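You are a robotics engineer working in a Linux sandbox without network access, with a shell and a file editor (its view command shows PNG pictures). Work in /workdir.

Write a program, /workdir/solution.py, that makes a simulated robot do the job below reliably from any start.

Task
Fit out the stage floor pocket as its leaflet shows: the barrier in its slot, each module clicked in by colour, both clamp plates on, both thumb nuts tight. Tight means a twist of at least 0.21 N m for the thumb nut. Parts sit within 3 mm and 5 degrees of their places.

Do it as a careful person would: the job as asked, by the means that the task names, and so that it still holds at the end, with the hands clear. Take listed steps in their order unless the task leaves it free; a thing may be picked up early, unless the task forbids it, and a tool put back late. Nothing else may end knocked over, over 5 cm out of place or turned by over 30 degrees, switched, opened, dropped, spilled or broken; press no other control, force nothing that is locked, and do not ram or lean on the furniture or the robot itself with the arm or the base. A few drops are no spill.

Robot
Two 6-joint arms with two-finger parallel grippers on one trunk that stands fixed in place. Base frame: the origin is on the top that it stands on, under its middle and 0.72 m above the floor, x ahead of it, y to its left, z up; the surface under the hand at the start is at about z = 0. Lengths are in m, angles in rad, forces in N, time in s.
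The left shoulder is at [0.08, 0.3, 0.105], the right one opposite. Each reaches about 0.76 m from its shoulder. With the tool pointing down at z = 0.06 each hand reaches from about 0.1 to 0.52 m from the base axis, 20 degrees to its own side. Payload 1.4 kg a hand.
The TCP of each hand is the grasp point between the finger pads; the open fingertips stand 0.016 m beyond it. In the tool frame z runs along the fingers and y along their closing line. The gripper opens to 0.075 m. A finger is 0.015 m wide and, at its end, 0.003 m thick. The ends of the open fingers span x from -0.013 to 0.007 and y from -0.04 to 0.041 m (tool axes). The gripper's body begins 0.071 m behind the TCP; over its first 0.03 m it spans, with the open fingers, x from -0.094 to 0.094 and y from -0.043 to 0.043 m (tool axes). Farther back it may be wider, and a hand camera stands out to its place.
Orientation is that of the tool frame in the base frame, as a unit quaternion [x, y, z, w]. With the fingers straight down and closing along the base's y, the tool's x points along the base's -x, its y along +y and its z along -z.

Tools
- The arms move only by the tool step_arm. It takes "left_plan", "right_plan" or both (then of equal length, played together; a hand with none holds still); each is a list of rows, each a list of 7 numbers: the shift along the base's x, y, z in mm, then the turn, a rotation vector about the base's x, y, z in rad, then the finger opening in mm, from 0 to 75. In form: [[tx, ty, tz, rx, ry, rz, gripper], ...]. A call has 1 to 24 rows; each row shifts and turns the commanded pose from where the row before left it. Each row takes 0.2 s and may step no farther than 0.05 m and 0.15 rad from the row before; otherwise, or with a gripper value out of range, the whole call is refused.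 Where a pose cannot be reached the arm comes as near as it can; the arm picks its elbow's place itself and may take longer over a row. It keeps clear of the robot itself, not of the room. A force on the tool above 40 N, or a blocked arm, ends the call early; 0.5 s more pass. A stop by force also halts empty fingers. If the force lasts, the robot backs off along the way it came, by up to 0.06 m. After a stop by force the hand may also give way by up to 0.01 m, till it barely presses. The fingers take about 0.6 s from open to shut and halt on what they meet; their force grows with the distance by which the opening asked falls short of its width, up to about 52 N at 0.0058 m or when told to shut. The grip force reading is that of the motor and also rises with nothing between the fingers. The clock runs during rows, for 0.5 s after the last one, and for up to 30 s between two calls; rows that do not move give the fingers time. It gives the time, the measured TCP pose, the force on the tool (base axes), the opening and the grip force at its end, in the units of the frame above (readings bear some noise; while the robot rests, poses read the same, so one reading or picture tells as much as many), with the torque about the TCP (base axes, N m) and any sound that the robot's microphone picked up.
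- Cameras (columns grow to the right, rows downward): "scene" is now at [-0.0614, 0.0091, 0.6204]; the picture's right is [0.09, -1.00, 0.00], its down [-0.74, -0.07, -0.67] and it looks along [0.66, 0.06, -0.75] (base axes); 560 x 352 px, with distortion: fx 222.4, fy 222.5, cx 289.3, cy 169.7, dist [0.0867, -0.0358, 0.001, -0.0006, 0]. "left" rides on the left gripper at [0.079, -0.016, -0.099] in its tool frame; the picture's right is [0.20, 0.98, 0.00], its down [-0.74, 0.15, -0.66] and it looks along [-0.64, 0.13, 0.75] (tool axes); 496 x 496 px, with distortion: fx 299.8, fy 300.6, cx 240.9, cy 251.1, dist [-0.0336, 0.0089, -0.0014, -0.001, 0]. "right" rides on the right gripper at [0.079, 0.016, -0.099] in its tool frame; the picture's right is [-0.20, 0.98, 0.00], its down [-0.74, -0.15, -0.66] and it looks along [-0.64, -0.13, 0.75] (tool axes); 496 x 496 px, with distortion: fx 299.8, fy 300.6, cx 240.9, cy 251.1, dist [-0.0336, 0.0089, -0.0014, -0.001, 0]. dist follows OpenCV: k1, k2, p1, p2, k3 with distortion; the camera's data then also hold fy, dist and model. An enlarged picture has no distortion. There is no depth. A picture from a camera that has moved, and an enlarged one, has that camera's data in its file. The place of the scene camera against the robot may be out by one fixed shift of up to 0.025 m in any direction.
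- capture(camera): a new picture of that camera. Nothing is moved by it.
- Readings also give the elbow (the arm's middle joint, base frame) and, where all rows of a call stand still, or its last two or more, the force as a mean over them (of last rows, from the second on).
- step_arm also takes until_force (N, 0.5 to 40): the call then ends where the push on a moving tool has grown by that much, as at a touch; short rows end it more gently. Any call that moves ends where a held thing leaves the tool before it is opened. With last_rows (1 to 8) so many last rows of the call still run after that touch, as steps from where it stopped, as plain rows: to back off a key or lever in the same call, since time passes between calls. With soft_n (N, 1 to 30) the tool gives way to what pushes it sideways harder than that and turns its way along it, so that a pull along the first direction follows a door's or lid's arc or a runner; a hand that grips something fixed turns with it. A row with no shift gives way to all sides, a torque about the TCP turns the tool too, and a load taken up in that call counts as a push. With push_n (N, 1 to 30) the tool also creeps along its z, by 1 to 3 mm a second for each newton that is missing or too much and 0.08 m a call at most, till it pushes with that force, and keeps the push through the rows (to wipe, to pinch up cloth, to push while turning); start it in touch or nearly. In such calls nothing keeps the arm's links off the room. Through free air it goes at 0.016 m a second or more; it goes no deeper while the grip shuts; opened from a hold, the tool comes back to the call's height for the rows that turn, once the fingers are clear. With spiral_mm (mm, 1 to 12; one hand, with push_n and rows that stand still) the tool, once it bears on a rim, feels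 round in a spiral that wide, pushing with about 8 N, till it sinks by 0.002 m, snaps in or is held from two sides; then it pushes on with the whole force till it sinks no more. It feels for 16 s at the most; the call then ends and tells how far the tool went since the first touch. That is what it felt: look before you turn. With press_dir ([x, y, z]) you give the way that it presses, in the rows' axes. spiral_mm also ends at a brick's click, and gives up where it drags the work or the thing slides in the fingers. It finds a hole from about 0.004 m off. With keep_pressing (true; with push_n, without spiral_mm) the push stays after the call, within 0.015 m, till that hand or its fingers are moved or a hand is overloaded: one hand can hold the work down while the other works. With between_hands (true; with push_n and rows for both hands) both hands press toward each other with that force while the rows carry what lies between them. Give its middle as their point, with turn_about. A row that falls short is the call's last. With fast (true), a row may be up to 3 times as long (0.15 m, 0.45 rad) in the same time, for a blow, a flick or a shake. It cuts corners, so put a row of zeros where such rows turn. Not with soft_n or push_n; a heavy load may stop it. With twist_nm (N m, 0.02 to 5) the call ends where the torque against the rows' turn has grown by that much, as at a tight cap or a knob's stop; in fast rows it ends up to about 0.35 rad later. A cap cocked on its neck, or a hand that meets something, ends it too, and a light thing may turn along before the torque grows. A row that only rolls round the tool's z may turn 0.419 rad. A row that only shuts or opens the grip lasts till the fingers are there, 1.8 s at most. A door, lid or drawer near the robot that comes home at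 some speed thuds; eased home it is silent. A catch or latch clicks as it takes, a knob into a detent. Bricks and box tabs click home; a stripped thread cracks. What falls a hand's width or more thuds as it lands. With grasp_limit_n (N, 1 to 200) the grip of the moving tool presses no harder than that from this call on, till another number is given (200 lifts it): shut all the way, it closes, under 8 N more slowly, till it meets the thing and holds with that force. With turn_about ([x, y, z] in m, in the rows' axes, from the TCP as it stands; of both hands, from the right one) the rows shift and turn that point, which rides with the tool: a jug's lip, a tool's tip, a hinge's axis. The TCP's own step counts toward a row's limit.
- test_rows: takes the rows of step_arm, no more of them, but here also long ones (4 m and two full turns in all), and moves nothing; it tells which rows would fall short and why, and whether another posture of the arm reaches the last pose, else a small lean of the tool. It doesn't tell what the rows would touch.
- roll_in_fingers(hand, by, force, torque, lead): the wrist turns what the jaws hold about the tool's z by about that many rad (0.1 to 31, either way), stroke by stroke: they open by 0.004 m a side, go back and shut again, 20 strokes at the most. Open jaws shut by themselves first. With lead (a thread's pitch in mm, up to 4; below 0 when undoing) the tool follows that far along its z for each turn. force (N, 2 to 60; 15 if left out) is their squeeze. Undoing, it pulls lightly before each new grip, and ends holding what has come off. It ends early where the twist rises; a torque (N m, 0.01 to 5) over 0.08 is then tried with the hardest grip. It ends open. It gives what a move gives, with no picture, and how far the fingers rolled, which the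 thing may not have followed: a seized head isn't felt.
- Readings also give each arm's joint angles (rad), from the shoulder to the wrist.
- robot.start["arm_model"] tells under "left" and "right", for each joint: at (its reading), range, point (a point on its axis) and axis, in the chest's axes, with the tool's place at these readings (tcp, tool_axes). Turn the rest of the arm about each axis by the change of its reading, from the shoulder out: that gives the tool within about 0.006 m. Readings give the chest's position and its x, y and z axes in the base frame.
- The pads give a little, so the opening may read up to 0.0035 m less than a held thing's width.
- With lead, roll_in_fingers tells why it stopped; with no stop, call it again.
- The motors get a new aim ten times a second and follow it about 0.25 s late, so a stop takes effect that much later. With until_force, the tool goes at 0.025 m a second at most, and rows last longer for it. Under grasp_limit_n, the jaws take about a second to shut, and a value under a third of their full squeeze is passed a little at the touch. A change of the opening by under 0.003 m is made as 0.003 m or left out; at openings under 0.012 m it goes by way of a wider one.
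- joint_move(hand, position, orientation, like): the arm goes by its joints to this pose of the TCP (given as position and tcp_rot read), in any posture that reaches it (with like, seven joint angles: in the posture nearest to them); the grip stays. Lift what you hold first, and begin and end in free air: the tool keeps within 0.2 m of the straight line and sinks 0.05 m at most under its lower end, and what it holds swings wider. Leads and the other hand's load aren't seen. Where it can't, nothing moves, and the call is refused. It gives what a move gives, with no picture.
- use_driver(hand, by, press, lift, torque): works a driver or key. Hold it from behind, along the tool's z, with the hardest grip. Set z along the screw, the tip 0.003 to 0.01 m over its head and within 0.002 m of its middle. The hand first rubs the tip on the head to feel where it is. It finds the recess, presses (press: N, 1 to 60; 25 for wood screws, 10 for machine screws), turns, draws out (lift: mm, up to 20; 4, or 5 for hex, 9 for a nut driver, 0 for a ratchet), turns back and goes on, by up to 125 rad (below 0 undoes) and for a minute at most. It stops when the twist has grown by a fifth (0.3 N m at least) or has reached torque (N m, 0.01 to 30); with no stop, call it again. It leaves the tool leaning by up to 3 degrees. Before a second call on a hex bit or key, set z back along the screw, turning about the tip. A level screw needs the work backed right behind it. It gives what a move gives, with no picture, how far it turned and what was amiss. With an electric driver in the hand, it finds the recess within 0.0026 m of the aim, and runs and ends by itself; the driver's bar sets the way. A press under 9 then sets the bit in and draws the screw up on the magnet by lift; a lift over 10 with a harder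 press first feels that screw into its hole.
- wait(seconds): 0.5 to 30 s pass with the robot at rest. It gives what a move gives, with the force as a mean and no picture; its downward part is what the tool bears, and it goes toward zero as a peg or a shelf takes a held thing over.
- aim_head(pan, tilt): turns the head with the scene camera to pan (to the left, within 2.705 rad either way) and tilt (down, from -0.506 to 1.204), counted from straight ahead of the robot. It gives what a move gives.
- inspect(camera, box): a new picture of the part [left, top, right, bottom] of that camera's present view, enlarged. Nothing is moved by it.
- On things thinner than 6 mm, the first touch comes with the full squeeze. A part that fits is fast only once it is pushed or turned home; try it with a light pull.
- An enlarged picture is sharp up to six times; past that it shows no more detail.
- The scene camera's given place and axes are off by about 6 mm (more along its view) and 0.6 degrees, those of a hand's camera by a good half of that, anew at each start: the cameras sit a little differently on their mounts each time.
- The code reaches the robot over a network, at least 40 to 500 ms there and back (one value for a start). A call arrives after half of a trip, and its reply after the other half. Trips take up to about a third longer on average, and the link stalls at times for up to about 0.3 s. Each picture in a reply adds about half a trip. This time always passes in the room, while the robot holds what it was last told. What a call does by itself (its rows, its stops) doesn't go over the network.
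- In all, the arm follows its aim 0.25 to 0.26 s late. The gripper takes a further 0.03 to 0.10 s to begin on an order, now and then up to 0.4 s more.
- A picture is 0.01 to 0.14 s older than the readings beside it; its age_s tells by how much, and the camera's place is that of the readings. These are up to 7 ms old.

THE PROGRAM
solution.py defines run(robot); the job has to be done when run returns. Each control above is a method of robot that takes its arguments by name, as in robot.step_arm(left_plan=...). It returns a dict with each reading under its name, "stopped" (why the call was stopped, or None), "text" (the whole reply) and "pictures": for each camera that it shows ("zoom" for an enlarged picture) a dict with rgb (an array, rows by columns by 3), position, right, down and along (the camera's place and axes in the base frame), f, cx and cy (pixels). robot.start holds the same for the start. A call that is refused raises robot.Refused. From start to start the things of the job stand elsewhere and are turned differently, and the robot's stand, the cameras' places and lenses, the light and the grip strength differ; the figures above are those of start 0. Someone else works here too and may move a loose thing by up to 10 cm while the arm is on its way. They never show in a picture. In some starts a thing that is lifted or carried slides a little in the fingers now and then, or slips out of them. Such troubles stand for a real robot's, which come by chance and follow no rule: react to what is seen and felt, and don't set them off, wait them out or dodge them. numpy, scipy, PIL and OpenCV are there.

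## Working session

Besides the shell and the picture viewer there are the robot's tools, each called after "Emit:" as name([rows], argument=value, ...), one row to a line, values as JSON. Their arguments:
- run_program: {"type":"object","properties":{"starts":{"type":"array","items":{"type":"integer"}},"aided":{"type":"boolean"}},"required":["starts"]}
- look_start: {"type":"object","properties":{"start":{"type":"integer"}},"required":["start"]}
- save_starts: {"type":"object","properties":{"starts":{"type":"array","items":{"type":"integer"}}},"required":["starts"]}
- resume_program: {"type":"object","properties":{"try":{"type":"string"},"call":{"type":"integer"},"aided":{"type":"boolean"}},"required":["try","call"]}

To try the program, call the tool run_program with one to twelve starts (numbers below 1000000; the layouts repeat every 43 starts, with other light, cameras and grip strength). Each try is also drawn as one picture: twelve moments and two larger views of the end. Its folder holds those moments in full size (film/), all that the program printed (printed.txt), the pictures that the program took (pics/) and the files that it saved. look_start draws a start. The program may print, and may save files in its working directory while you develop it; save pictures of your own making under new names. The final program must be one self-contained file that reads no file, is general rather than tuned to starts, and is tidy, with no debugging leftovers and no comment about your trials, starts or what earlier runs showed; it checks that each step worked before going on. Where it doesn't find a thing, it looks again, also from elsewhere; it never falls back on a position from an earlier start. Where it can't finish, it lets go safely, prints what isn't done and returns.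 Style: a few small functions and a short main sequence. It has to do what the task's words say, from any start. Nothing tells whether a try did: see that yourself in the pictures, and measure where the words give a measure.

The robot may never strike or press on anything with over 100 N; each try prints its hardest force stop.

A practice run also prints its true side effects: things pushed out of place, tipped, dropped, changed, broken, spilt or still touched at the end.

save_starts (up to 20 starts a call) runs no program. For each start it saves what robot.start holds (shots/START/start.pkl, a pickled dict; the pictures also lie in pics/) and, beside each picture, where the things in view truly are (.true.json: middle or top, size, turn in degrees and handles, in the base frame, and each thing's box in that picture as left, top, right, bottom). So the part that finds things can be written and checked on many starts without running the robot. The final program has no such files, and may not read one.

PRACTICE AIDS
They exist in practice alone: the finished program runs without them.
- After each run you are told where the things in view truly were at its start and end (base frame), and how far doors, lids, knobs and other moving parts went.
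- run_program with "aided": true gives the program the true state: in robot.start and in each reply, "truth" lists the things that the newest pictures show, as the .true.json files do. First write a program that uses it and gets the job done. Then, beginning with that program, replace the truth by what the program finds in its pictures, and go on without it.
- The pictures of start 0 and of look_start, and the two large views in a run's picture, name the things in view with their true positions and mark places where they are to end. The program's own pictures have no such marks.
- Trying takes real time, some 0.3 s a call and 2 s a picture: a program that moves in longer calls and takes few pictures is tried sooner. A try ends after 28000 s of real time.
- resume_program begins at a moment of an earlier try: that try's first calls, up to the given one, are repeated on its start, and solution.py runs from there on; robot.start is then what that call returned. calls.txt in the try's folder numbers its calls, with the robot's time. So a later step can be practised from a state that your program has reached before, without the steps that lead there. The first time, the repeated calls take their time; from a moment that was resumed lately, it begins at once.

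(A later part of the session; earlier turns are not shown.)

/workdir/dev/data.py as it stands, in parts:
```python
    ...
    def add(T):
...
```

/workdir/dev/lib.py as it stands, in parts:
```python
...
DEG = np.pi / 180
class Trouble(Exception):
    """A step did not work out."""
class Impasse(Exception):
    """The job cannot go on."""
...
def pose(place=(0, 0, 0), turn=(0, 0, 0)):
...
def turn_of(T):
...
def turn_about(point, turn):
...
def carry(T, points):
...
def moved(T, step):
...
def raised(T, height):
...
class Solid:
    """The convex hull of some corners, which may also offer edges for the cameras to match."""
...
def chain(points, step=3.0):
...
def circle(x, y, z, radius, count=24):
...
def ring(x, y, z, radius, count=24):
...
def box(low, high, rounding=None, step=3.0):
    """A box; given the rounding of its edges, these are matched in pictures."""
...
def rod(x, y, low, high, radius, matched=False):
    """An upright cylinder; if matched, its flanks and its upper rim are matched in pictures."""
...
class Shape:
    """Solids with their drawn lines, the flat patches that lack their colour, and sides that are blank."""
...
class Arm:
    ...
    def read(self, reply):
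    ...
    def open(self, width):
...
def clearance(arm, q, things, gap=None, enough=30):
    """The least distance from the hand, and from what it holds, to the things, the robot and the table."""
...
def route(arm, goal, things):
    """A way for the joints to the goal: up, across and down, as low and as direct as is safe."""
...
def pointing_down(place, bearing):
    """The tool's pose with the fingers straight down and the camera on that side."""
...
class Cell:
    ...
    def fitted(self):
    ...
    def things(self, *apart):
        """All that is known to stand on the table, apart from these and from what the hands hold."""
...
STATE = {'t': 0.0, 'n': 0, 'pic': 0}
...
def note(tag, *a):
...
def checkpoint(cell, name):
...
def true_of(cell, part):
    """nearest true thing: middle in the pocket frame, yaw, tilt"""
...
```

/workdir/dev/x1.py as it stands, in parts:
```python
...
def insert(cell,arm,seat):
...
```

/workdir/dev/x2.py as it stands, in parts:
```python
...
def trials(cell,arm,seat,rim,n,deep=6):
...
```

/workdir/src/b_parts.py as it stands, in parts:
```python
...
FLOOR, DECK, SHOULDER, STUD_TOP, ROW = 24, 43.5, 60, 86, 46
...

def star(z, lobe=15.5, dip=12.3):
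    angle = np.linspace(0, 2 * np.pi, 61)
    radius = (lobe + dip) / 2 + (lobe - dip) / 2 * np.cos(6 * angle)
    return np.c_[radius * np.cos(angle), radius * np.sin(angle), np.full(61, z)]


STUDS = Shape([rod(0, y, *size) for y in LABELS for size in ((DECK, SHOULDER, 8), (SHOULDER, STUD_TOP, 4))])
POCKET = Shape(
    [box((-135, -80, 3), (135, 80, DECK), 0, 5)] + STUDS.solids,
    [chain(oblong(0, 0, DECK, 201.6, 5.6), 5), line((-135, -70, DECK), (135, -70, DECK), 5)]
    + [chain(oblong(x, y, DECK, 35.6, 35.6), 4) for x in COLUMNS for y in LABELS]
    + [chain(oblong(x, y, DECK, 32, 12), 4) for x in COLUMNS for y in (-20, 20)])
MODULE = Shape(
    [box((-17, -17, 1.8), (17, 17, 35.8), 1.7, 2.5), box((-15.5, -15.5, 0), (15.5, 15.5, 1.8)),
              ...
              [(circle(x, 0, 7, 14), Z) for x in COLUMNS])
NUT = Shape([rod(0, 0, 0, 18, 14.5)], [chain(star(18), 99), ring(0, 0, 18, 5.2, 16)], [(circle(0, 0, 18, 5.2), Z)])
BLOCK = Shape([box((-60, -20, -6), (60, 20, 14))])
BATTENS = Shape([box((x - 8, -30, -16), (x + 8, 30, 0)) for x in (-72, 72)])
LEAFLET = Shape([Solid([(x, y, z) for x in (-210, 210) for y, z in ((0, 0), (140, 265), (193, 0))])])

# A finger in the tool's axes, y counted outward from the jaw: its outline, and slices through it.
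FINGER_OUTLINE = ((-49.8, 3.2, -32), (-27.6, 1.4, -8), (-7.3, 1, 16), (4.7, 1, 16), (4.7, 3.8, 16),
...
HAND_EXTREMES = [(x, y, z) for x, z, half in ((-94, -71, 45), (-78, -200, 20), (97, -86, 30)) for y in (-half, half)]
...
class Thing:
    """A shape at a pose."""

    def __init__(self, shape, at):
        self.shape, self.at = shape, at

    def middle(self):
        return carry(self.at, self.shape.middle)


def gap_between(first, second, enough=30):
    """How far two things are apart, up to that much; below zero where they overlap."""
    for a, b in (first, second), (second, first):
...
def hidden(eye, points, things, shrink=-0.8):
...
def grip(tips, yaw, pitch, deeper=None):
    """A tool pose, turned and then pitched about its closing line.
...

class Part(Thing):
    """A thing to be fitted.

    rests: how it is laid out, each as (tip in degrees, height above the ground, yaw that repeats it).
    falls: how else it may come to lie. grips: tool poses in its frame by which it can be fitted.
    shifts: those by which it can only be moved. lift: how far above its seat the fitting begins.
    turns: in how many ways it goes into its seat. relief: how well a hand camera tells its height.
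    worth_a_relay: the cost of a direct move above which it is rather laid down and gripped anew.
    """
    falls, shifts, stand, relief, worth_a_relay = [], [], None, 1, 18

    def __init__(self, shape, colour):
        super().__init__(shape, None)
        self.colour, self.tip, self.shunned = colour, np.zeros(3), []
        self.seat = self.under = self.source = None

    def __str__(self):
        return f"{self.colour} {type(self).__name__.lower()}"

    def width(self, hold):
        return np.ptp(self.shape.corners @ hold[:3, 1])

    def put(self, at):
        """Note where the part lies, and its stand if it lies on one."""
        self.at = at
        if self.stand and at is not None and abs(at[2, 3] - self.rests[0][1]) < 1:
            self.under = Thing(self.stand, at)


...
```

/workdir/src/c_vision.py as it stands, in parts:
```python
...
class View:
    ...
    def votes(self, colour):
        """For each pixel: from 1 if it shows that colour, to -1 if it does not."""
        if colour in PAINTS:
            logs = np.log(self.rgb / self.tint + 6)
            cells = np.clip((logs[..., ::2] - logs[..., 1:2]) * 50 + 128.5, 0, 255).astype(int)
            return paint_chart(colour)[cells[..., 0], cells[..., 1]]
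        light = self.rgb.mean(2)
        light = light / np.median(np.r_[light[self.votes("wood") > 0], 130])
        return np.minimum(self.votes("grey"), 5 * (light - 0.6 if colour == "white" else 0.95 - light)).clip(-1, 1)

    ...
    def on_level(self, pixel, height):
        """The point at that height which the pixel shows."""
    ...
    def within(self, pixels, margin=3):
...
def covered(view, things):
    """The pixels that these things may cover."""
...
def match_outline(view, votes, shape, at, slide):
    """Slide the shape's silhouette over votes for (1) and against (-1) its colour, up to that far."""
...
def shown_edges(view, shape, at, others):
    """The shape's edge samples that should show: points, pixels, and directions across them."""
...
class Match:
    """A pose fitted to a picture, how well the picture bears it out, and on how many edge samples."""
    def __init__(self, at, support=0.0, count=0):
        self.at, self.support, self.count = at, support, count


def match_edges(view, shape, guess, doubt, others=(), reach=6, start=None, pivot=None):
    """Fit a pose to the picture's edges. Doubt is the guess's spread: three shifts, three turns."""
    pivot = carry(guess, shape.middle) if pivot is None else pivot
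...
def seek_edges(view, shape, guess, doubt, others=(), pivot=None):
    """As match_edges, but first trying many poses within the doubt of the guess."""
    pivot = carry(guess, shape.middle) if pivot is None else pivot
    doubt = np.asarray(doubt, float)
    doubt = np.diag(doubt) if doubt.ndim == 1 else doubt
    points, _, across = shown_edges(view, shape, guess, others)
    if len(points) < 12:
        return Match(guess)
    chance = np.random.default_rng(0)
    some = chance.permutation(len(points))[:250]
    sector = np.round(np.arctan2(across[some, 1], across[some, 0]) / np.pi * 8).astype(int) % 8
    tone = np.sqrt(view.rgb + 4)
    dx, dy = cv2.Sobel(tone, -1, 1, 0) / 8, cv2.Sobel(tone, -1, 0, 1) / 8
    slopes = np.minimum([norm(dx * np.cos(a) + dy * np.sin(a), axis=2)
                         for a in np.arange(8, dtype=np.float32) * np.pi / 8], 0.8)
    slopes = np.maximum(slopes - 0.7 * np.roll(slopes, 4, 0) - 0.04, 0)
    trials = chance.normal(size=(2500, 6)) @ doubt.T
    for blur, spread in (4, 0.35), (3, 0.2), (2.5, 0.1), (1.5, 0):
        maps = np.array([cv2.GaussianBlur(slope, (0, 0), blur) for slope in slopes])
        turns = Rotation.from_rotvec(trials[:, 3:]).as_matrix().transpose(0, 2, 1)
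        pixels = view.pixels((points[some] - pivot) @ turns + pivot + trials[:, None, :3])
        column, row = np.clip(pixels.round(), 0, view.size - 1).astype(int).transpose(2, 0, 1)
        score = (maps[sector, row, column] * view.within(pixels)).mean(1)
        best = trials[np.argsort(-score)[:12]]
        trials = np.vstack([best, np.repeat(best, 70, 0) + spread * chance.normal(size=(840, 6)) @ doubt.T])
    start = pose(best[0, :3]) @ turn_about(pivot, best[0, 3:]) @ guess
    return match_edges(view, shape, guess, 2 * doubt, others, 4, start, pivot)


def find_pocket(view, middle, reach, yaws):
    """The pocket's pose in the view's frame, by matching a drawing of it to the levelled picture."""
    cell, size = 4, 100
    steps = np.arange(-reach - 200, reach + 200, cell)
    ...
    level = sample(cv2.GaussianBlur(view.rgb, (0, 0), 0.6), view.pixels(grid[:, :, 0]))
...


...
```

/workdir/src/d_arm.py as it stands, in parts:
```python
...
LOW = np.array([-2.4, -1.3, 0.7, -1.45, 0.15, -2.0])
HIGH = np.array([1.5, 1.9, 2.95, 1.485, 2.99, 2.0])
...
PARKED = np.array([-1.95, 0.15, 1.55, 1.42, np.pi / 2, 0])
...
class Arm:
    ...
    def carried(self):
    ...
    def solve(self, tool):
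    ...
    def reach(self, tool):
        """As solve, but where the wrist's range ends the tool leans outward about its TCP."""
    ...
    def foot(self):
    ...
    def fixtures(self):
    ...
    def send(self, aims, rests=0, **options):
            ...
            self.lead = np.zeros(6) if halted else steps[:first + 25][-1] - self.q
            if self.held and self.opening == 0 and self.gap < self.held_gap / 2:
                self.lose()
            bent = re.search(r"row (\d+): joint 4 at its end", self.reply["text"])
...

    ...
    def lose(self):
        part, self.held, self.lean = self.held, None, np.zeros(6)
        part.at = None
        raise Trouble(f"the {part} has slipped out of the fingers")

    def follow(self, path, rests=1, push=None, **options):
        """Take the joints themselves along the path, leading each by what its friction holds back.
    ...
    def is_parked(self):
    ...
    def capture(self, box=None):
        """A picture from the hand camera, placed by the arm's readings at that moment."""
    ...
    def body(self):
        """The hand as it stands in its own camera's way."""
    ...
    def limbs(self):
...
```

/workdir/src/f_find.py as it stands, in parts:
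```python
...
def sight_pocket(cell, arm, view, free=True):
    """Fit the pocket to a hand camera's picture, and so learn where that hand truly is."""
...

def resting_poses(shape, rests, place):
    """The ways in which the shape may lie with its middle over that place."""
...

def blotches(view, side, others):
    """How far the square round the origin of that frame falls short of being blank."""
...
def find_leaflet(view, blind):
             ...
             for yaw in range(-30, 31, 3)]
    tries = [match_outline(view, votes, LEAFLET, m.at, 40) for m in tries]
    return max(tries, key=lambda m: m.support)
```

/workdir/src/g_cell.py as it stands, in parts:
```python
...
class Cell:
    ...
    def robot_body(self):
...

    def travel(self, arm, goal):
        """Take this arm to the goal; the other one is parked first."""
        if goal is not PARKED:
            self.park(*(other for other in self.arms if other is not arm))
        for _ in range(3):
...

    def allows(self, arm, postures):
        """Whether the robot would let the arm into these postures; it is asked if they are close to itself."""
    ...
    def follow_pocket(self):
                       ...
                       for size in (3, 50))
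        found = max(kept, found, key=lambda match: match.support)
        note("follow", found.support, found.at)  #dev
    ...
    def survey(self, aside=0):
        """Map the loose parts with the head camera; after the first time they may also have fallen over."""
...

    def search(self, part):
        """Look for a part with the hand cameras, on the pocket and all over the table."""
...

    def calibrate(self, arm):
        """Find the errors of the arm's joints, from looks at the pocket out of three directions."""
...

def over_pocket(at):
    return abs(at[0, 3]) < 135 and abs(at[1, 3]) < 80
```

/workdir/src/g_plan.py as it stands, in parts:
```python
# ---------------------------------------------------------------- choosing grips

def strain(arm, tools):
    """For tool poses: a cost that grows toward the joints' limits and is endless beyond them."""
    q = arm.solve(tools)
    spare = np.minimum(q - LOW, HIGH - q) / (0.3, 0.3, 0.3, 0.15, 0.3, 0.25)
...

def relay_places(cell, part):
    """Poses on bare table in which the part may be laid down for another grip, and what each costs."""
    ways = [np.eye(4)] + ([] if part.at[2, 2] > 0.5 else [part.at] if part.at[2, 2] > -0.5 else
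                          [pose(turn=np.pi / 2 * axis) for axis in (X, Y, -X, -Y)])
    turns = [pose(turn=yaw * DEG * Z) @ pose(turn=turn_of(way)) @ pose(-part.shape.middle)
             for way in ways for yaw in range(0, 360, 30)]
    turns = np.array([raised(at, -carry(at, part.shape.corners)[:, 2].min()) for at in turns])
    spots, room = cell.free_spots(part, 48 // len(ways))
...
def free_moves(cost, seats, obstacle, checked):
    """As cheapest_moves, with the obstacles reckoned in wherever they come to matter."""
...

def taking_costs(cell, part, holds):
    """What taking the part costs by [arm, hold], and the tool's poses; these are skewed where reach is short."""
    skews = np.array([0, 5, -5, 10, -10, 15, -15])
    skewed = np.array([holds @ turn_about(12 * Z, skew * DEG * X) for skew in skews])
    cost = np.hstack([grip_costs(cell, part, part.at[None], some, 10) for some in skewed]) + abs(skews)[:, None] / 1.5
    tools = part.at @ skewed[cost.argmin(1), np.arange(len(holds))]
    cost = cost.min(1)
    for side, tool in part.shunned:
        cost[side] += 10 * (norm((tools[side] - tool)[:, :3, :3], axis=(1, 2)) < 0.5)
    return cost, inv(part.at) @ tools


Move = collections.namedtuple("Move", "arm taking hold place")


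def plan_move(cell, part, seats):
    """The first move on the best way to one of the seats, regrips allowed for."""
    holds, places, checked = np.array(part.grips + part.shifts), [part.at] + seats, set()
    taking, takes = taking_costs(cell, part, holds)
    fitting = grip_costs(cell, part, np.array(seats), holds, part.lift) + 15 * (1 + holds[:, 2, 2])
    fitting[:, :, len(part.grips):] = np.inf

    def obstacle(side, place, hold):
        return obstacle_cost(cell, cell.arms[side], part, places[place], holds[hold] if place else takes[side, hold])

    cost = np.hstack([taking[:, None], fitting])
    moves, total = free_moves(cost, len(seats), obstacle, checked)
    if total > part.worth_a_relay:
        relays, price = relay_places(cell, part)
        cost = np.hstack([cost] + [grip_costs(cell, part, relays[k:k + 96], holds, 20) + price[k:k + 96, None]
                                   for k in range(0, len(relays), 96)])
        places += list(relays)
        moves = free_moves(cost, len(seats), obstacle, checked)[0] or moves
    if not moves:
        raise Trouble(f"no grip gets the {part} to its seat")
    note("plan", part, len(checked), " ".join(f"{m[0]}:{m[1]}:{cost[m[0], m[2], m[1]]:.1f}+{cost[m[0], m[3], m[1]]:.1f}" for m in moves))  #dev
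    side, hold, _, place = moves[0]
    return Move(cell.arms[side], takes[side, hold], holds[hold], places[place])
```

View /tmp/m.png

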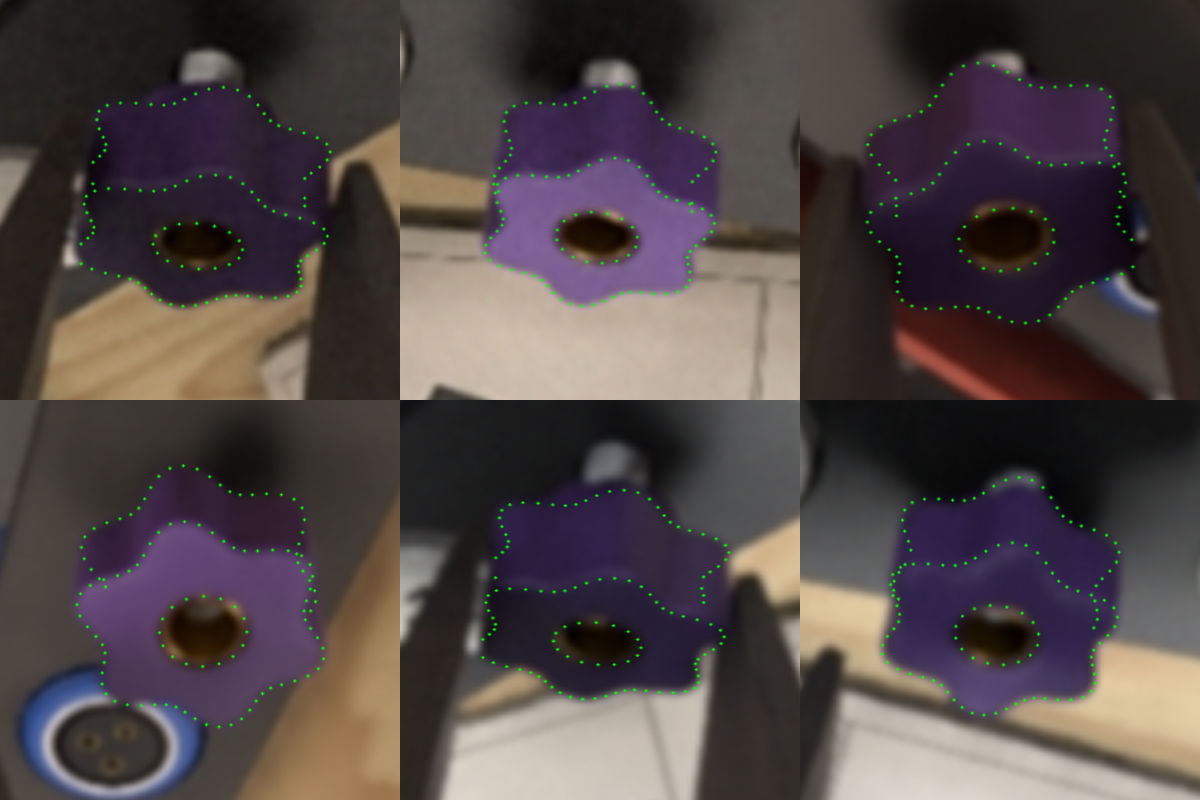

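```bash
cd /workdir && cp -r src /tmp/src_019 && python3 - <<'EOF'
import re
def sub(f, a, b, n=1):
    s = open(f).read(); assert s.count(a) >= 1, (f, a); open(f, 'w').write(s.replace(a, b, n))

# ---- parts
f = 'src/b_parts.py'
sub(f, '''def star(z, lobe=15.5, dip=12.3):
    angle = np.linspace(0, 2 * np.pi, 61)
    radius = (lobe + dip) / 2 + (lobe - dip) / 2 * np.cos(6 * angle)
    return np.c_[radius * np.cos(angle), radius * np.sin(angle), np.full(61, z)]
''', '''def star(z, angles=range(0, 361, 6)):
    """The outline of a thumb nut's six lobes."""
    angle = np.array(angles) * DEG
    radius = 13.8 + 1.7 * np.cos(6 * angle)
    return np.c_[radius * np.cos(angle), radius * np.sin(angle), np.full(len(angle), z)]
''')
sub(f, '''NUT = Shape([rod(0, 0, 0, 18, 14.5)], [chain(star(18), 99), ring(0, 0, 18, 5.2, 16)], [(circle(0, 0, 18, 5.2), Z)])
''', '''NUT = Shape(
    [Solid(np.vstack([star(z, np.add((-30, -6, 6, 30), lobe + end)) for z in (6.5, 18) for end in (0, 180)]))
     for lobe in (0, 60, 120)] + [rod(0, 0, 0, 6.5, 8.5)],
    [chain(star(18), 99), chain(star(6.5), 99), ring(0, 0, 18, 5.2, 16), ring(0, 0, 0, 5.2, 16), ring(0, 0, 0, 8.5)],
    [(circle(0, 0, 18, 5.2), Z), (circle(0, 0, 0, 5.2), -Z)])
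''')
sub(f, '''    """A shape at a pose."""

''', '''    """A shape at a pose."""
    colour = None

''')
sub(f, '''    def middle(self):
        return carry(self.at, self.shape.middle)
''', '''    def middle(self):
        return carry(self.at, self.shape.middle)

    def heights(self):
        return carry(self.at, self.shape.corners)[:, 2]
''')
s = open(f).read()
s = s[:s.index('class Part(Thing):')] + '''def tumbles(tips, leans, repeat):
    return [(tip, lean, repeat) for tip in tips for lean in leans]


class Part(Thing):
    """A thing to be fitted.

    rests: how it is laid out, each as (turn about x, turn about y, yaw that repeats it), in degrees.
    falls: how else it may lie on the table. askew: how it may lie on or against other things.
    stand: what it is laid out on, and laid_at: how high. grips: tool poses in its frame by which
    it can be fitted. shifts: those by which it can only be moved. lift: how far above its seat the
    fitting begins. turns: in how many ways it goes into its seat. relief: how well a hand camera
    tells its height. worth_a_relay: the cost of a direct move above which it is rather gripped anew.
    """
    stand, laid_at, relief, worth_a_relay = None, 0, 1, 18

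    def __init__(self, shape, colour):
        super().__init__(shape, None)
        self.colour, self.tip, self.shunned = colour, np.zeros(3), []
        self.seat = self.under = self.source = self.fell = None

    def __str__(self):
        return f"{self.colour} {type(self).__name__.lower()}"

    def width(self, hold):
        return np.ptp(self.shape.corners @ hold[:3, 1])

    def ways(self, fallen):
        """How it may lie on the table, each with its height."""
        laid_out = [(*way, self.laid_at) for way in self.rests]
        return laid_out + [(*way, 0) for way in self.falls] * fallen

    def put(self, at):
        """Note where the part lies, and its stand if it lies on one."""
        self.at = at
        if self.stand and at is not None and abs(at[2, 3] - self.laid_at) < 1 and at[2, 2] > 0.999:
            self.under = Thing(self.stand, at)

    def lose(self, near):
        self.at, self.fell = None, near

    def lies_squarely(self):
        return np.abs(self.at[2, :3]).max() > 0.9999 and self.heights().min() < self.laid_at + 1


class Barrier(Part):
    rests, falls, stand, laid_at, lift, turns = [(0, 0, 180)], [(90, 0, 180), (0, 0, 180)], BLOCK, 6, 30, 2
    askew, worth_a_relay = tumbles(range(0, 180, 30), either_way(0, 9, 18), 180), 1000
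    grips = [grip((x, 0, 25), yaw, pitch) for x, yaw in ((45, 0), (-45, 180)) for pitch in (0, 12, -12, 24)]
    shifts = [pose((x, 0, 21), face * np.pi / 2 * X) @ grip((0, 0, -0.8), yaw, pitch)
              for x in either_way(40, 65) for face in (1, -1) for yaw in (0, 180) for pitch in either_way(0, 18, 36)]

    @property
    def relief(self):
        return 1 if self.at is None or abs(self.at[2, 2]) < 0.9 else 0.04


class Module(Part):
    rests, falls, lift, turns = [(0, 0, 90), (90, 0, 360)], [(180, 0, 90)], 28, 4
    askew = tumbles((0, 180), [0], 90) + tumbles(np.arange(22.5, 180, 22.5), (-22, 0, 22, 45), 360)
    grips = [grip((0, 0, 23), yaw, pitch) for yaw in range(0, 360, 90) for pitch in either_way(0, 9, 18)]
    shifts = ([grip((0, 0, 18), yaw, pitch, 3) for yaw in range(0, 360, 90)
               for pitch in either_way(40, 45, 50, 60, 75, 90, 105, 120, 135, 160)]
              + [pose(23 * Z, yaw * DEG * Z) @ pose(turn=np.pi / 2 * X) @ grip((0, 0, 0), flip, pitch, 4)
                 for yaw in range(0, 360, 90) for flip in (0, 180) for pitch in either_way(0, 15, 30, 45)])


class Plate(Part):
    rests, falls, stand, laid_at, lift, turns = [(0, 0, 180)], [(0, 0, 180)], BATTENS, 16, 36, 2
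    askew = tumbles(either_way(0, 20, 40), either_way(0, 9, 18), 180)
    grips = [grip((0, 0, z), yaw, pitch) for z in (-3, 1.2) for yaw in (0, 180) for pitch in either_way(0, 12, 24)]
    shifts = [grip((x, 0, z), yaw, pitch) for x in either_way(0, 20, 45, 70) for z in (-3, 1.2) for yaw in (0, 180)
              for pitch in either_way(0, 18, 30, 38)]


class Nut(Part):
    rests, falls, lift, turns = [(0, 0, 60)], [(90, 0, 360), (180, 0, 60)], 30, 12
    askew = tumbles((0, 180), [0], 60) + tumbles(np.arange(22.5, 180, 22.5), (0, 25), 360)
    grips = [grip((0, 0, 6), yaw, pitch) for yaw in range(0, 360, 60) for pitch in either_way(0, 10, 20)]
    shifts = ([grip((0, 0, 3), yaw, pitch) for yaw in range(0, 360, 30) for pitch in either_way(30, 38)]
              + [grip((0, 0, 11), yaw, pitch, 1) for yaw in range(0, 360, 60)
                 for pitch in either_way(45, 60, 90, 120, 135, 165)])
'''
open(f, 'w').write(s)

# ---- vision
f = 'src/c_vision.py'
sub(f, 'logs = np.log(self.rgb / self.tint + 6)\n            cells = np.clip((logs[..., ::2] - logs[..., 1:2]) * 50 + 128.5, 0, 255).astype(int)',
       'logs = np.log(self.rgb / self.tint.astype(np.float32) + 6)\n            cells = np.clip((logs[..., ::2] - logs[..., 1:2]) * 50 + 128.5, 0, 255).astype(np.uint8)')
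sub(f, 'points, _, across = shown_edges(view, shape, guess, others)\n    if len(points) < 12:\n        return Match(guess)\n    chance',
       'points, pixels, across = shown_edges(view, shape, guess, others)\n    if len(points) < 12:\n        return Match(guess)\n    chance')
sub(f, '    tone = np.sqrt(view.rgb + 4)\n', '''    low, high = np.clip([pixels.min(0) - 100, pixels.max(0) + 100], 0, view.size - 1).astype(int)
    tone = np.sqrt(view.rgb[low[1]:high[1] + 1, low[0]:high[0] + 1] + 4)
''')
sub(f, '''        turns = Rotation.from_rotvec(trials[:, 3:]).as_matrix().transpose(0, 2, 1)
        pixels = view.pixels((points[some] - pivot) @ turns + pivot + trials[:, None, :3])
        column, row = np.clip(pixels.round(), 0, view.size - 1).astype(int).transpose(2, 0, 1)
        score = (maps[sector, row, column] * view.within(pixels)).mean(1)
        best''', '''        score = []
        for batch in np.array_split(trials, len(trials) // 200):
            turns = Rotation.from_rotvec(batch[:, 3:]).as_matrix().transpose(0, 2, 1)
            pixels = view.pixels((points[some] - pivot) @ turns + pivot + batch[:, None, :3])
            column, row = (np.clip(pixels.round(), low, high) - low).astype(int).transpose(2, 0, 1)
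            score += list((maps[sector, row, column] * view.within(pixels)).mean(1))
        best''')
sub(f, 'trials[np.argsort(-score)[:12]]', 'trials[np.argsort(score)[:-13:-1]]')

# ---- finding
f = 'src/f_find.py'
s = open(f).read()
a, b = s.index('def resting_poses'), s.index('def blotches')
s = s[:a] + '''def lying_poses(shape, ways):
    """The shape's poses, over the origin, in these ways of lying."""
    for tip, lean, repeat, height in ways:
        at = pose(turn=lean * DEG * Y) @ pose(turn=tip * DEG * X) @ pose(-shape.middle)
        at = raised(at, height - carry(at, shape.corners)[:, 2].min())
        for yaw in np.arange(0, repeat, 15 if shape.radius < 50 else 6) * DEG:
            yield pose(turn=yaw * Z) @ at


def colour_votes(view, colour, blind):
    return np.where(covered(view, blind), 0, view.votes(colour)).astype(np.float32)


def detect(view, part, blind, ways, near=None, askew=False):
    """Things like that part that lie in one of these ways in the picture, the best first."""
    shape, votes = part.shape, colour_votes(view, part.colour, blind)
    mask = cv2.morphologyEx((votes > 0).astype(np.uint8), cv2.MORPH_OPEN, np.ones((2, 2)))
    _, _, stats, centres = cv2.connectedComponentsWithStats(mask)
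    poses, found = list(lying_poses(shape, ways)), []
    for (*_, width, height, area), centre in zip(stats[1:], centres[1:]):
        place = view.on_level(centre, carry(poses[0], shape.middle)[2])
        scale = view.scale(place)
        slide = min(max(width, height) / scale / 2, 150)
        away = norm(place[:2]) - 520 if near is None else norm(place[:2] - near[:2])
        if area > 0.12 * shape.area * scale ** 2 and away < 130 + slide:
            tries = [pose(view.on_level(centre, carry(at, shape.middle)[2]) * (1, 1, 0)) @ at for at in poses]
            tries = sorted((match_outline(view, votes, shape, at, slide) for at in tries), key=lambda m: -m.support)
            count = 40 if askew else 24 if shape.blanks else 8
            found += [refine(view, votes, shape, m.at, blind, askew) for m in tries[:count] if m.support > 0.15]
    best = []
    for match in sorted(found, key=lambda m: -m.support):
        if all(norm(carry(match.at, shape.middle) - carry(m.at, shape.middle)) > shape.radius for m in best):
            best.append(match)
    return best


def looseness(shape, at):
    """How far out a first guess of the pose of a thing that lies askew may be."""
    turns = np.minimum(5 / norm(np.ptp(shape.corners, axis=0) / 2 * (1 - np.eye(3)), axis=1), 9 * DEG)
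    return np.kron(np.eye(2), at[:3, :3]) * np.r_[5, 5, 5, turns]


def refine(view, votes, shape, at, others, askew=False):
    """Fit a lying thing by its edges; the support sums up what edges and colour say for it."""
    doubt = looseness(shape, at) if askew else (4, 4, 2, 0.4 * DEG, 0.4 * DEG, min(4 / shape.radius, 10 * DEG))
    at = match_outline(view, votes, shape, at, 12).at
    fit = match_edges(view, shape, at, doubt, others, int(np.clip(5 * view.scale(at[:3, 3]), 4, 9)))
    usual = len(shape.edges(np.array([300, 400, 900])))
    edges = (2 * fit.support - 1) * min(fit.count / usual, 1.1)
    flaws = sum(blotches(view, fit.at @ side, others) for side in shape.blanks)
    return Match(fit.at, (edges + match_outline(view, votes, shape, fit.at, 0).support) / 2 - flaws, fit.count)


def detect_askew(view, part, others, heights, near):
    """The best match for a part that has fallen on or against other things, its lowest point at such a height."""
    blind = [thing for thing in others if thing.colour in (None, part.colour)]
    found = detect(view, part, blind, [(*way, height) for height in heights for way in part.askew], near, True)
    note("askew", part, [round(float(m.support), 2) for m in found[:4]], found[0].at if found else None)  #dev
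    return found[0] if found else Match(None)


def settled(view, shape, at, things):
    """The pose moved along the line of sight, to as low as the table and these things let it be."""
    eye, lowest = view.at[:3, 3], carry(at, shape.corners)[:, 2].min()
    ray = carry(at, shape.middle) - eye
    for height in range(0, 90, 3):
        there = Thing(shape, pose(ray * (height - lowest) / ray[2]) @ at)
        if min(gap_between(there, thing, 5) for thing in things) > -3:
            if not hidden(eye, there.middle()[None], things).any():
                break
    return there.at


def levelled(part, at):
    """The pose in which the part lies squarely on the table or on its stand, if it is nearly so."""
    up = np.round(at[2, :3]) if np.abs(at[2, :3]).max() > 0.9 else at[2, :3]
    square = turn_about(carry(at, part.shape.middle), np.cross(at[:3, :3] @ up, Z)) @ at
    lowest = carry(square, part.shape.corners)[:, 2].min()
    square = raised(square, min(0, part.laid_at, key=lambda level: abs(level - lowest)) - lowest)
    return square if apart(at, square, part.shape) < 12 and up @ at[2, :3] > 0.985 else at


def apart(first, second, shape):
    """How far the shape's farthest corner moves between two poses."""
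    return norm(carry(first, shape.corners) - carry(second, shape.corners), axis=1).max()


''' + s[b:]
open(f, 'w').write(s)
EOF
grep -n "rests\|\.falls\|levelled\|detect(" src/*.py dev/t17.py | grep -v "rests=\|b_parts\|f_find" | cut -c1-170; cat dev/t17.py; sed -n 1,60p dev/data.py
```

```text
src/c_vision.py:217:    """The pocket's pose in the view's frame, by matching a drawing of it to the levelled picture."""
src/d_arm.py:115:        steps += steps[-1:] * rests
src/d_arm.py:157:        done = self.send(aims, rests, **options)
src/g_cell.py:126:            found = detect(view, alike[0], blind, alike[0].rests + alike[0].falls * again)
src/g_cell.py:128:                part.put(match and levelled(part, match.at))
src/g_cell.py:144:                for match in detect(view, part, blind, part.rests + part.falls, ground):
src/g_cell.py:147:                        return part.put(levelled(part, match.at))
src/g_cell.py:189:def levelled(part, at):
src/g_cell.py:194:    levels = (FLOOR, DECK, SHOULDER, SHOULDER + 10) if over_pocket(at) else (0, part.rests[0][1])
src/h_hand.py:17:        others = detect(view, part, blind, part.rests + part.falls, ground, part.middle())
src/h_hand.py:26:    at = levelled(part, fit.at)
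src/h_hand.py:103:        arm.held.at, arm.held = levelled(arm.held, arm.carried()), None
src/i_fit.py:37:    """Sink the held part below the pose in which it meets the rim; while it rests on that, nudge it across."""
import sys;sys.path[:0]=['/workdir/dev','/workdir']
from data import *
import os,lib
os.chdir('/tmp')
def fake_cell(F):
    f=f'/tmp/cell_{F.split("start")[-1]}.pkl'; D=load(F)
    c=Cell.__new__(Cell); Cell.locate_pocket=lambda s:D['P']; Cell.__init__(c,Replay(D['S']))
    Cell.allows=lambda *a:True
    for a in c.arms: a.q=PARKED.copy()
    v,m=scene_of(D); v.tint=deck_tint(v,[])
    if os.path.exists(f):
        ats,c.leaflet=pickle.load(open(f,'rb')); c.overview=v
        for p,at in zip(c.parts,ats): p.put(at)
        c.table=(v.votes("wood") > -0.5) | covered(v, c.robot_body() + c.things(c.leaflet))
    else:
        c.photograph=lambda aside:v; c.survey(); pickle.dump(([p.at for p in c.parts],c.leaflet),open(f,'wb'))
    return c
if __name__=='__main__':
  for F in FOLDERS:
    if len(sys.argv)>1 and F.split('start')[-1] not in sys.argv[1:]: continue
    c=fake_cell(F); TXT.clear(); t0=time.time()
    out=[]
    for name,place,fit in STEPS:
        P=[p for p in c.parts if str(p)==name and p.seat is None and p.at is not None]
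        if not P: out.append(name+' missing'); continue
        p=min(P,key=lambda p:norm(p.middle()-place)); S=[pose(place,2*np.pi*k/p.turns*Z) for k in range(p.turns)]
        try: plan_move(c,p,S); out.append(TXT[-1].split('plan ')[1].replace(' module','').replace('dark ','').replace('purple ',''))
        except Trouble as e: out.append('FAIL '+name)
        p.at=p.seat=S[0]
    import resource
    print(F[-7:],round(time.time()-t0),resource.getrusage(0).ru_maxrss//1000,' | '.join(out))
from lib import *
import glob,json
FOLDERS=sorted(glob.glob('/workdir/runs/009_start*'),key=lambda f:int(f.split('start')[-1]))
def load(F):
    L=pickle.load(open(F+'/log.pkl','rb')); s=int(F.split('start')[-1]); S=pickle.load(open(f'/workdir/shots/{s}/start.pkl','rb'))
    D=dict(s=s,S=S,F=F,tiles=[],views=[],truth={})
    view=None
    def add(T):
        for t in T or []: D['truth'][(t['name'],round(t['centre'][0],2),round(t['centre'][1],2))]=t
    for e in L:
        if e[0]=='view': view=e; add(e[4])
        if e[0]=='data':
            if e[2]=='scene': D['scene']=load_pic(F,e[1]); D['P']=e[4]; add(e[3])
            elif e[2]=='tile': D['tiles'].append(load_pic(F,e[1]))
            else: D['views'].append(dict(kind=e[2],arm=e[3],goal=e[4],t=e[5] if len(e)>5 else None,pic=load_pic(F,e[1]),**view[3]))
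    D['truth']=list(D['truth'].values())
    p=[t for t in D['truth'] if t['name']=='floor pocket'][0]
    D['Ptrue']=pose((p['centre'][0]*1000,p['centre'][1]*1000,0),p['yaw']*DEG*Z)
    return D
class Replay:
    def __init__(self,S): self.start=S; self.next=None
    def capture(self,camera): return {'pictures':{camera:self.next or self.start['pictures'][camera]}}
def arms_of(D):
    R=Replay(D['S']); arms={n:Arm(R,n,inv(D['P'])) for n in SIDES}
    for a in arms.values(): a.find_mount()
    return R,arms
def replay_view(R,a,v):
    R.next=v['pic']; a.q=v['q']; a.play=np.zeros(6); return a.capture()
def scene_of(D):
    v=View(stitch(D['tiles'])); v.at=inv(D['P'])@v.given
    m=seek_edges(v,POCKET,np.eye(4),[5,5,5,.008,.008,.008],pivot=v.at[:3,3]); v.at=inv(m.at)@v.at
    return v,m
def tpos(D,t): return carry(inv(D['Ptrue']),np.array(t['centre'])*1000)
def cls(t):
    n=t['name']
    return n.split()[0] if 'module' in n else {'thumb nut':'purple','clamp plate':'dark','red barrier':'barrier'}.get(n)
KINDS=[(WHITE_MODULE if c=='white' else MODULE,c) for c in ('red','blue','yellow','green','orange','white')]+[(NUT,'purple'),(PLATE,'dark'),(BARRIER,'red')]
def kind_of(t):
    c=cls(t)
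    return None if not c else (BARRIER,'red') if c=='barrier' else (NUT,c) if c=='purple' else (PLATE,c) if c=='dark' else (WHITE_MODULE if c=='white' else MODULE,c)
def compare(D,t,shape,at):
    p=tpos(D,t); tilt=np.degrees(np.arccos(np.clip(at[2,2],-1,1)))
    per={MODULE:90,WHITE_MODULE:90,NUT:60}.get(shape,180)
    yaw=np.degrees(np.arctan2(at[1,0],at[0,0])+turn_of(D['Ptrue'])[2])
    return np.r_[carry(at,shape.middle)-p,(yaw-t['yaw']+per/2)%per-per/2,tilt-t['tilt']]
def leaflet_true(D):
    t=[t for t in D['truth'] if 'leaflet' in t['name']][0]
    return inv(D['Ptrue'])@pose((t['centre'][0]*1000,t['centre'][1]*1000,0),t['yaw']*DEG*Z)@pose((0,-96,0))
```

```bash
cd /workdir && cat > dev/ed.py <<'EOF'
def sub(f, a, b, n=1):
    f = '/workdir/' + (f if '/' in f else 'src/' + f); s = open(f).read(); assert s.count(a) >= 1, (f, a); open(f, 'w').write(s.replace(a, b, n))
def span(f, a, b, new):
    """replace from the start of a up to the start of b (None = end)"""
    f = '/workdir/' + (f if '/' in f else 'src/' + f); s = open(f).read(); i = s.index(a); j = len(s) if b is None else s.index(b, i + 1)
    open(f, 'w').write(s[:i] + new + s[j:])
EOF
python3 - <<'EOF'
import sys; sys.path.insert(0, '/workdir/dev')
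from ed import *
sub('b_parts.py', 'MODULE = Shape(', '''WALLS = Shape(
    [box((-135, -80, 0), (135, 80, FLOOR))]
    + [box((-135, s * y, 0), (135, s * end, DECK)) for s in (-1, 1) for y, end in ((3, 28), (64, 80))]
    + [box((x - half, s * 28, 0), (x + half, s * 64, DECK))
       for s in (-1, 1) for x, half in ((-125, 10), (-70, 10), (0, 24), (70, 10), (125, 10))])
MODULE = Shape(''')
sub('c_vision.py', '''        self.at, self.support, self.count = at, support, count
''', '''        self.at, self.support, self.count = at, support, count

    def __lt__(self, other):
        return self.support < other.support
''')
sub('c_vision.py', 'def find_pocket(', '''def seek_wider(view, shape, guess, doubt, others=(), pivot=None):
    """As seek_edges, but going farther from the guess if nothing is found near it."""
    found = seek_edges(view, shape, guess, doubt, others, pivot)
    if found.support < 0.55:
        found = max(found, seek_edges(view, shape, guess, 4 * np.array(doubt), others, pivot))
    return found


def find_pocket(''')
sub('f_find.py', 'tries = sorted((match_outline(view, votes, shape, at, slide) for at in tries), key=lambda m: -m.support)', 'tries = sorted((match_outline(view, votes, shape, at, slide) for at in tries), reverse=True)')
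sub('f_find.py', 'sorted(found, key=lambda m: -m.support)', 'sorted(found, reverse=True)')
sub('f_find.py', '''    tries = [match_outline(view, votes, LEAFLET, m.at, 40) for m in tries]
    return max(tries, key=lambda m: m.support)''', '''    return max(match_outline(view, votes, LEAFLET, match.at, 40) for match in tries)''')
sub('f_find.py', 'def levelled(part, at):', 'def levelled(part, at, surely=False):')
sub('f_find.py', 'return square if apart(at, square, part.shape) < 12 and up @ at[2, :3] > 0.985 else at', 'return square if surely or apart(at, square, part.shape) < 12 and up @ at[2, :3] > 0.985 else at')
span('f_find.py', 'def detect_askew', 'def settled', '''def lookalikes(part, others):
    """Those of the things that may show the part's colour, and on which it does not lie."""
    return [thing for thing in others if thing.colour in (None, part.colour) and thing.shape is not POCKET]


def detect_askew(view, part, others, heights, near):
    """The best match for a part that has fallen on or against other things, its lowest point at such a height."""
    ways = [(*way, height) for height in heights for way in part.askew]
    found = detect(view, part, lookalikes(part, others), ways, near, askew=True)
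    note("askew", part, [round(float(m.support), 2) for m in found[:4]], found[0].at if found else None)  #dev
    return max(found, default=Match(None))


''')

# ---- arm
sub('d_arm.py', '''            if self.held and self.opening == 0 and self.gap < self.held_gap / 2:
''', '''            if self.held and (self.gap < self.held_gap / 2 or "held thing left" in self.reply["text"]):
''')
sub('d_arm.py', '''        part, self.held, self.lean = self.held, None, np.zeros(6)
        part.at = None
''', '''        part, self.held, self.lean = self.held, None, np.zeros(6)
        part.lose(carry(self.carried(), part.shape.middle))
''')

# ---- cell
span('g_cell.py', '    def travel(self', '    def allows(', '''    def other(self, arm):
        return self.arms[arm is self.arms[0]]

    def travel(self, arm, goal):
        """Take this arm to the goal; the other one is parked first, unless it holds something out."""
        other = self.other(arm)
        if goal is not PARKED:
            self.park(other)
        things = self.things() + ([] if other.is_parked() else other.limbs())
        things += [Thing(other.held.shape, other.carried())] if other.held else []
        for _ in range(3):
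            path = route(arm, goal, things)
            arm.play = np.zeros(6)
            if arm.follow(path):
                return
        raise Trouble("the arm was stopped on its way")

    def park(self, *arms):
        for arm in arms:
            if not (arm.is_parked() or arm.held):
                self.travel(arm, PARKED)

''')
sub('g_cell.py', 'self.park(*(other for other in self.arms if other is not arm))', 'self.park(self.other(arm))')
sub('g_cell.py', 'found = max(kept, found, key=lambda match: match.support)', 'found = max(kept, found)')
sub('g_cell.py', 'alike[0].rests + alike[0].falls * again)', 'alike[0].ways(again))')
sub('g_cell.py', 'part.put(match and levelled(part, match.at))', 'part.put(match and levelled(part, match.at, surely=True))')
span('g_cell.py', '    def search(self', '    def calibrate(', '''    def look_for_fallen(self, part, seat):
        """Look in the overview for a part that has fallen into its seat, or on or against other things."""
        view, others = self.overview, self.things() + self.robot_body()
        checkpoint(self, f"lost{STATE['n']}", part=self.parts.index(part), seat=seat, truth=STATE.get("truth"))  #dev
        seated = seek_edges(view, part.shape, raised(seat, 5), (2, 1.5 * part.relief, 6, 0.02, 0.05, 0.02), others)
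        note("fallen seated", seated.support, seated.count, seated.at)  #dev
        if seated.support > 0.7:
            part.at = seated.at
        else:
            found = detect_askew(view, part, others, [30], part.fell)
            if found.support > 0.3:
                part.at = settled(view, part.shape, found.at, [Thing(WALLS, np.eye(4))] + self.fitted())
        note("fallen", part, part.at, part.at is not None and part.middle(), "true", part.at is not None and true_of(self, part))  #dev

    def search(self, part):
        """Look for a part with the hand cameras: round where it fell, and then all over the table."""
        looks = []
        if part.fell is not None:
            arm = min(self.arms, key=lambda arm: norm(arm.foot() - part.fell))
            toward = np.arctan2(*(arm.foot() - part.fell)[1::-1])
            looks += [(arm, part.fell * (1, 1, 0) + 150 * Z, toward + swing) for swing in (0, 1.3, -1.3)]
        for swing, arm in itertools.product((-0.6, 0.3, 1.1, -1.4), self.arms):
            bearing = turn_of(self.base)[2] + swing * arm.side
            looks.append((arm, arm.foot() + carry(pose(turn=bearing * Z), (200, 0, 190)), bearing + np.pi))
        for arm, place, bearing in looks:
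            with contextlib.suppress(Trouble):
                self.travel(arm, arm.reach(pointing_down(place, bearing)))
            view = arm.capture()
            sight_pocket(self, arm, view)
            others = [arm.body()] + arm.fixtures() + self.things()
            found = max(detect(view, part, others, part.ways(True)), default=Match(None))
            if found.support < 0.5 and part.fell is not None:
                found = detect_askew(view, part, others, (0, 35, 65), part.fell)
            note("search", part, found.support, found.at)  #dev
            if found.support > 0.5:
                return part.put(levelled(part, found.at))

    def find(self, name, seat):
        """The loose part of that name to take next; looks again while one of them is missing."""
        alike = [part for part in self.parts if str(part) == name and part.seat is None]
        for look in (lambda part: self.survey(), lambda part: self.look_for_fallen(part, seat), self.search,
                     lambda part: self.survey(-250), lambda part: self.survey(250)):
            missing = [part for part in alike if part.at is None]
            if missing:
                missing[0].fell = next((part.fell for part in alike if part.fell is not None), None)
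                look(missing[0])
        known = [part for part in alike if part.at is not None]
        if not known:
            raise Impasse(f"the {name} is not to be found")
        return min(known, key=lambda part: (part.lies_squarely(), norm(part.middle() - seat[:3, 3])))

''')
span('g_cell.py', 'def levelled(', 'def over_pocket', '')

# ---- planning
span('g_plan.py', 'def strain', 'def relay_places', '''def extremes(tools):
    """The outermost points of the hand in these poses, by [..., axis, point]."""
    return tools[..., :3, :3] @ np.transpose(HAND_EXTREMES) + tools[..., :3, 3:]


def strain(arm, tools):
    """For tool poses: a cost that grows toward the arm's own foot and its joints' limits, and is endless beyond."""
    q = arm.solve(tools)
    spare = np.minimum(q - LOW, HIGH - q) / (0.3, 0.3, 0.3, 0.15, 0.3, 0.25)
    to_foot = norm((extremes(tools) - arm.foot()[:, None])[..., :2, :], axis=-2).min(-1)
    cost = (np.clip(1 - spare, 0, 1) ** 2).sum(-1) * 3 + (np.maximum(125 - to_foot, 0) / 15) ** 2
    return np.where((spare > 0).all(-1), cost, np.inf)


def ill_repute(part, arm, tools):
    """A cost for tool poses like those in which this arm has had trouble with the part."""
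    return sum(5 * ((norm((tools - tool)[..., :3, :3], axis=(-2, -1)) < 0.5) & (norm((tools - tool)[..., 3], axis=-1) < 70))
               for culprit, tool in part.shunned if culprit is arm)


def grip_costs(cell, part, places, holds, lift):
    """What speaks against holding the part so at these places, by [arm, place, hold]; obstacles apart."""
    tools = places[:, None] @ holds
    over = tools + lift * np.outer((0, 0, 1, 0), (0, 0, 0, 1))
    cost = np.array([np.maximum(strain(arm, tools), strain(arm, over)) + ill_repute(part, arm, tools)
                     for arm in cell.arms])
    from_above = (tools[..., 2, 2] < -0.6) & (extremes(tools)[..., 2, :].min(-1) > 5)
    cost += np.where(from_above, 2 * (1 + tools[..., 2, 2]), np.inf)
    return cost + abs(holds[:, 0, 3]) / 15 * isinstance(part, Plate)


def passing_costs(cell, part, places, holds, giver):
    """As grip_costs, where that arm holds the part out from the side and the other takes its other end."""
    tools, cost = places[:, None] @ holds, grip_costs(cell, part, places, holds, 40)
    cost[cell.arms.index(giver)] = (np.where(abs(tools[..., 2, 2]) < 0.4, strain(giver, tools), np.inf)
                                    + ill_repute(part, giver, tools))
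    leftward = (tools - places[:, None])[..., :3, 3] @ cell.base[:3, 1]
    return cost + np.where([leftward > 25, leftward < -25], 3 - abs(leftward) / 30, np.inf)


def obstacles(cell, part, place):
    """What a hand must keep clear of while it holds the part there."""
    return cell.things(part, cell.pocket) + [Thing(STUDS, np.eye(4)) if over_pocket(place) else cell.pocket]


def obstacle_cost(cell, arm, part, place, hold):
    """What the things round that place, and the robot itself, have against holding the part so."""
    others, gap = obstacles(cell, part, place), min(part.width(hold) + 12, 75)
    postures = [arm.reach(raised(place, height) @ hold) for height in (30, 0)]
    spare = min(clearance(arm, q, others, gap, 20) for q in postures)
    if place is not part.at and not over_pocket(place):
        spare = min([spare] + [gap_between(Thing(part.shape, place), thing) - 15 for thing in others + arm.fixtures()])
    needed = -4 if place is part.at and part.fell is not None else 2.5
    if spare < needed or clearance(arm, postures[1], [cell.pocket], gap, 5) < -2 or not cell.allows(arm, postures):
        return np.inf
    return 20 / spare - 1 if spare > 2.5 else 17 - 4 * spare


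''')
span('g_plan.py', 'def taking_costs', None, '''def taking_costs(cell, part, holds):
    """What taking the part costs by [arm, hold], and the tool's poses; these are skewed where reach is short."""
    for arm in cell.arms:
        if arm.held is part:
            cost = passing_costs(cell, part, part.at[None], holds, arm)[:, 0]
            cost[cell.arms.index(arm)] = np.inf
            return cost, np.array([holds, holds])
    skews = np.array([0, 5, -5, 10, -10, 15, -15])
    skewed = np.array([holds @ turn_about(12 * Z, skew * DEG * X) for skew in skews])
    cost = np.hstack([grip_costs(cell, part, part.at[None], some, 10) for some in skewed]) + abs(skews)[:, None] / 1.5
    return cost.min(1), skewed[cost.argmin(1), np.arange(len(holds))]


Move = collections.namedtuple("Move", "arm taking hold place")


def plan_move(cell, part, seats):
    """The first move on the best way to one of the seats, regrips allowed for."""
    holds, places, checked = np.array(part.grips + part.shifts), [part.at] + seats, set()
    taking, takes = taking_costs(cell, part, holds)
    fitting = grip_costs(cell, part, np.array(seats), holds, part.lift) + 15 * (1 + holds[:, 2, 2])
    fitting[:, :, len(part.grips):] = np.inf

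    def obstacle(side, place, hold):
        return obstacle_cost(cell, cell.arms[side], part, places[place], holds[hold] if place else takes[side, hold])

    cost = np.hstack([taking[:, None], fitting])
    moves, total = free_moves(cost, len(seats), obstacle, checked)
    if total > part.worth_a_relay:
        relays, price = relay_places(cell, part)
        more = [grip_costs(cell, part, relays[k:k + 96], holds, 20) + price[k:k + 96, None]
                for k in range(0, len(relays), 96)]
        places += list(relays)
        if isinstance(part, Barrier):
            aloft = [cell.base @ pose((x, y, ALOFT), yaw * DEG * Z) for x in (200, 240, 280, 320)
                     for y in range(-160, 161, 40) for yaw in either_way(50, 70, 90, 110, 130)]
            more += [passing_costs(cell, part, np.array(aloft), holds, giver) for giver in cell.arms]
            places += 2 * aloft
        moves = free_moves(np.hstack([cost] + more), len(seats), obstacle, checked)[0] or moves
    if not moves:
        raise Trouble(f"no grip gets the {part} to its seat")
    note("plan", part, len(checked), " ".join(f"{m[0]}:{m[1]}" for m in moves), places[moves[0][3]])  #dev
    side, hold, _, place = moves[0]
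    return Move(cell.arms[side], takes[side, hold], holds[hold], places[place])
''')
sub('g_plan.py', '# ---------------------------------------------------------------- choosing grips\n', '''# ---------------------------------------------------------------- choosing grips

ALOFT = 115  # how high a fallen barrier is passed from hand to hand

''')
sub('g_plan.py', '''    ways = [np.eye(4)] + ([] if part.at[2, 2] > 0.5 else [part.at] if part.at[2, 2] > -0.5 else
                          [pose(turn=np.pi / 2 * axis) for axis in (X, Y, -X, -Y)])
    turns = [pose(turn=yaw * DEG * Z) @ pose(turn=turn_of(way)) @ pose(-part.shape.middle)
             for way in ways for yaw in range(0, 360, 30)]
''', '''    sides = part.sides if part.at[2, 2] < -0.5 else sorted(part.sides, key=lambda up: -up @ part.at[2, :3])[:1]
    ways = [np.eye(4)] * (part.at[2, 2] > 0.9 or not isinstance(part, Barrier))
    ways += [pose(turn=np.pi / 2 * np.cross(up, Z)) for up in sides if part.at[2, 2] < 0.9]
    turns = [pose(turn=yaw * DEG * Z) @ way @ pose(-part.shape.middle) for way in ways for yaw in range(0, 360, 30)]
''')
sub('b_parts.py', '''    stand, laid_at, relief, worth_a_relay = None, 0, 1, 18
''', '''    stand, laid_at, sides, relief, worth_a_relay = None, 0, [], 1, 18
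''')
sub('b_parts.py', '''    askew, worth_a_relay = tumbles(range(0, 180, 30), either_way(0, 9, 18), 180), 1000
''', '''    askew, sides, worth_a_relay = tumbles(range(0, 180, 30), either_way(0, 9, 18), 180), [Y, -Y], 1000
''')
sub('b_parts.py', '''    askew = tumbles((0, 180), [0], 90) + tumbles(np.arange(22.5, 180, 22.5), (-22, 0, 22, 45), 360)
''', '''    askew = tumbles((0, 180), [0], 90) + tumbles(np.arange(22.5, 180, 22.5), (-22, 0, 22, 45), 360)
    sides = [X, Y, -X, -Y]
''')
sub('b_parts.py', '''    askew = tumbles((0, 180), [0], 60) + tumbles(np.arange(22.5, 180, 22.5), (0, 25), 360)
''', '''    askew = tumbles((0, 180), [0], 60) + tumbles(np.arange(22.5, 180, 22.5), (0, 25), 360)
    sides = [Y, -Y]
''')
sub('b_parts.py', '''    stand: what it is laid out on, and laid_at: how high. grips: tool poses in its frame by which
    it can be fitted. shifts: those by which it can only be moved. lift: how far above its seat the
    fitting begins. turns: in how many ways it goes into its seat. relief: how well a hand camera
    tells its height. worth_a_relay: the cost of a direct move above which it is rather gripped anew.
''', '''    sides: which of its axes may point up when it is laid on its side.
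    stand: what it is laid out on, and laid_at: how high.
    grips: tool poses in its frame by which it can be fitted. shifts: those by which it can only be moved.
    lift: how far above its seat the fitting begins. turns: in how many ways it goes into its seat.
    relief: how well a hand camera tells its height.
    worth_a_relay: the cost of a direct move above which it is rather laid down and gripped anew.
''')
EOF
```

```text
(no output)
```

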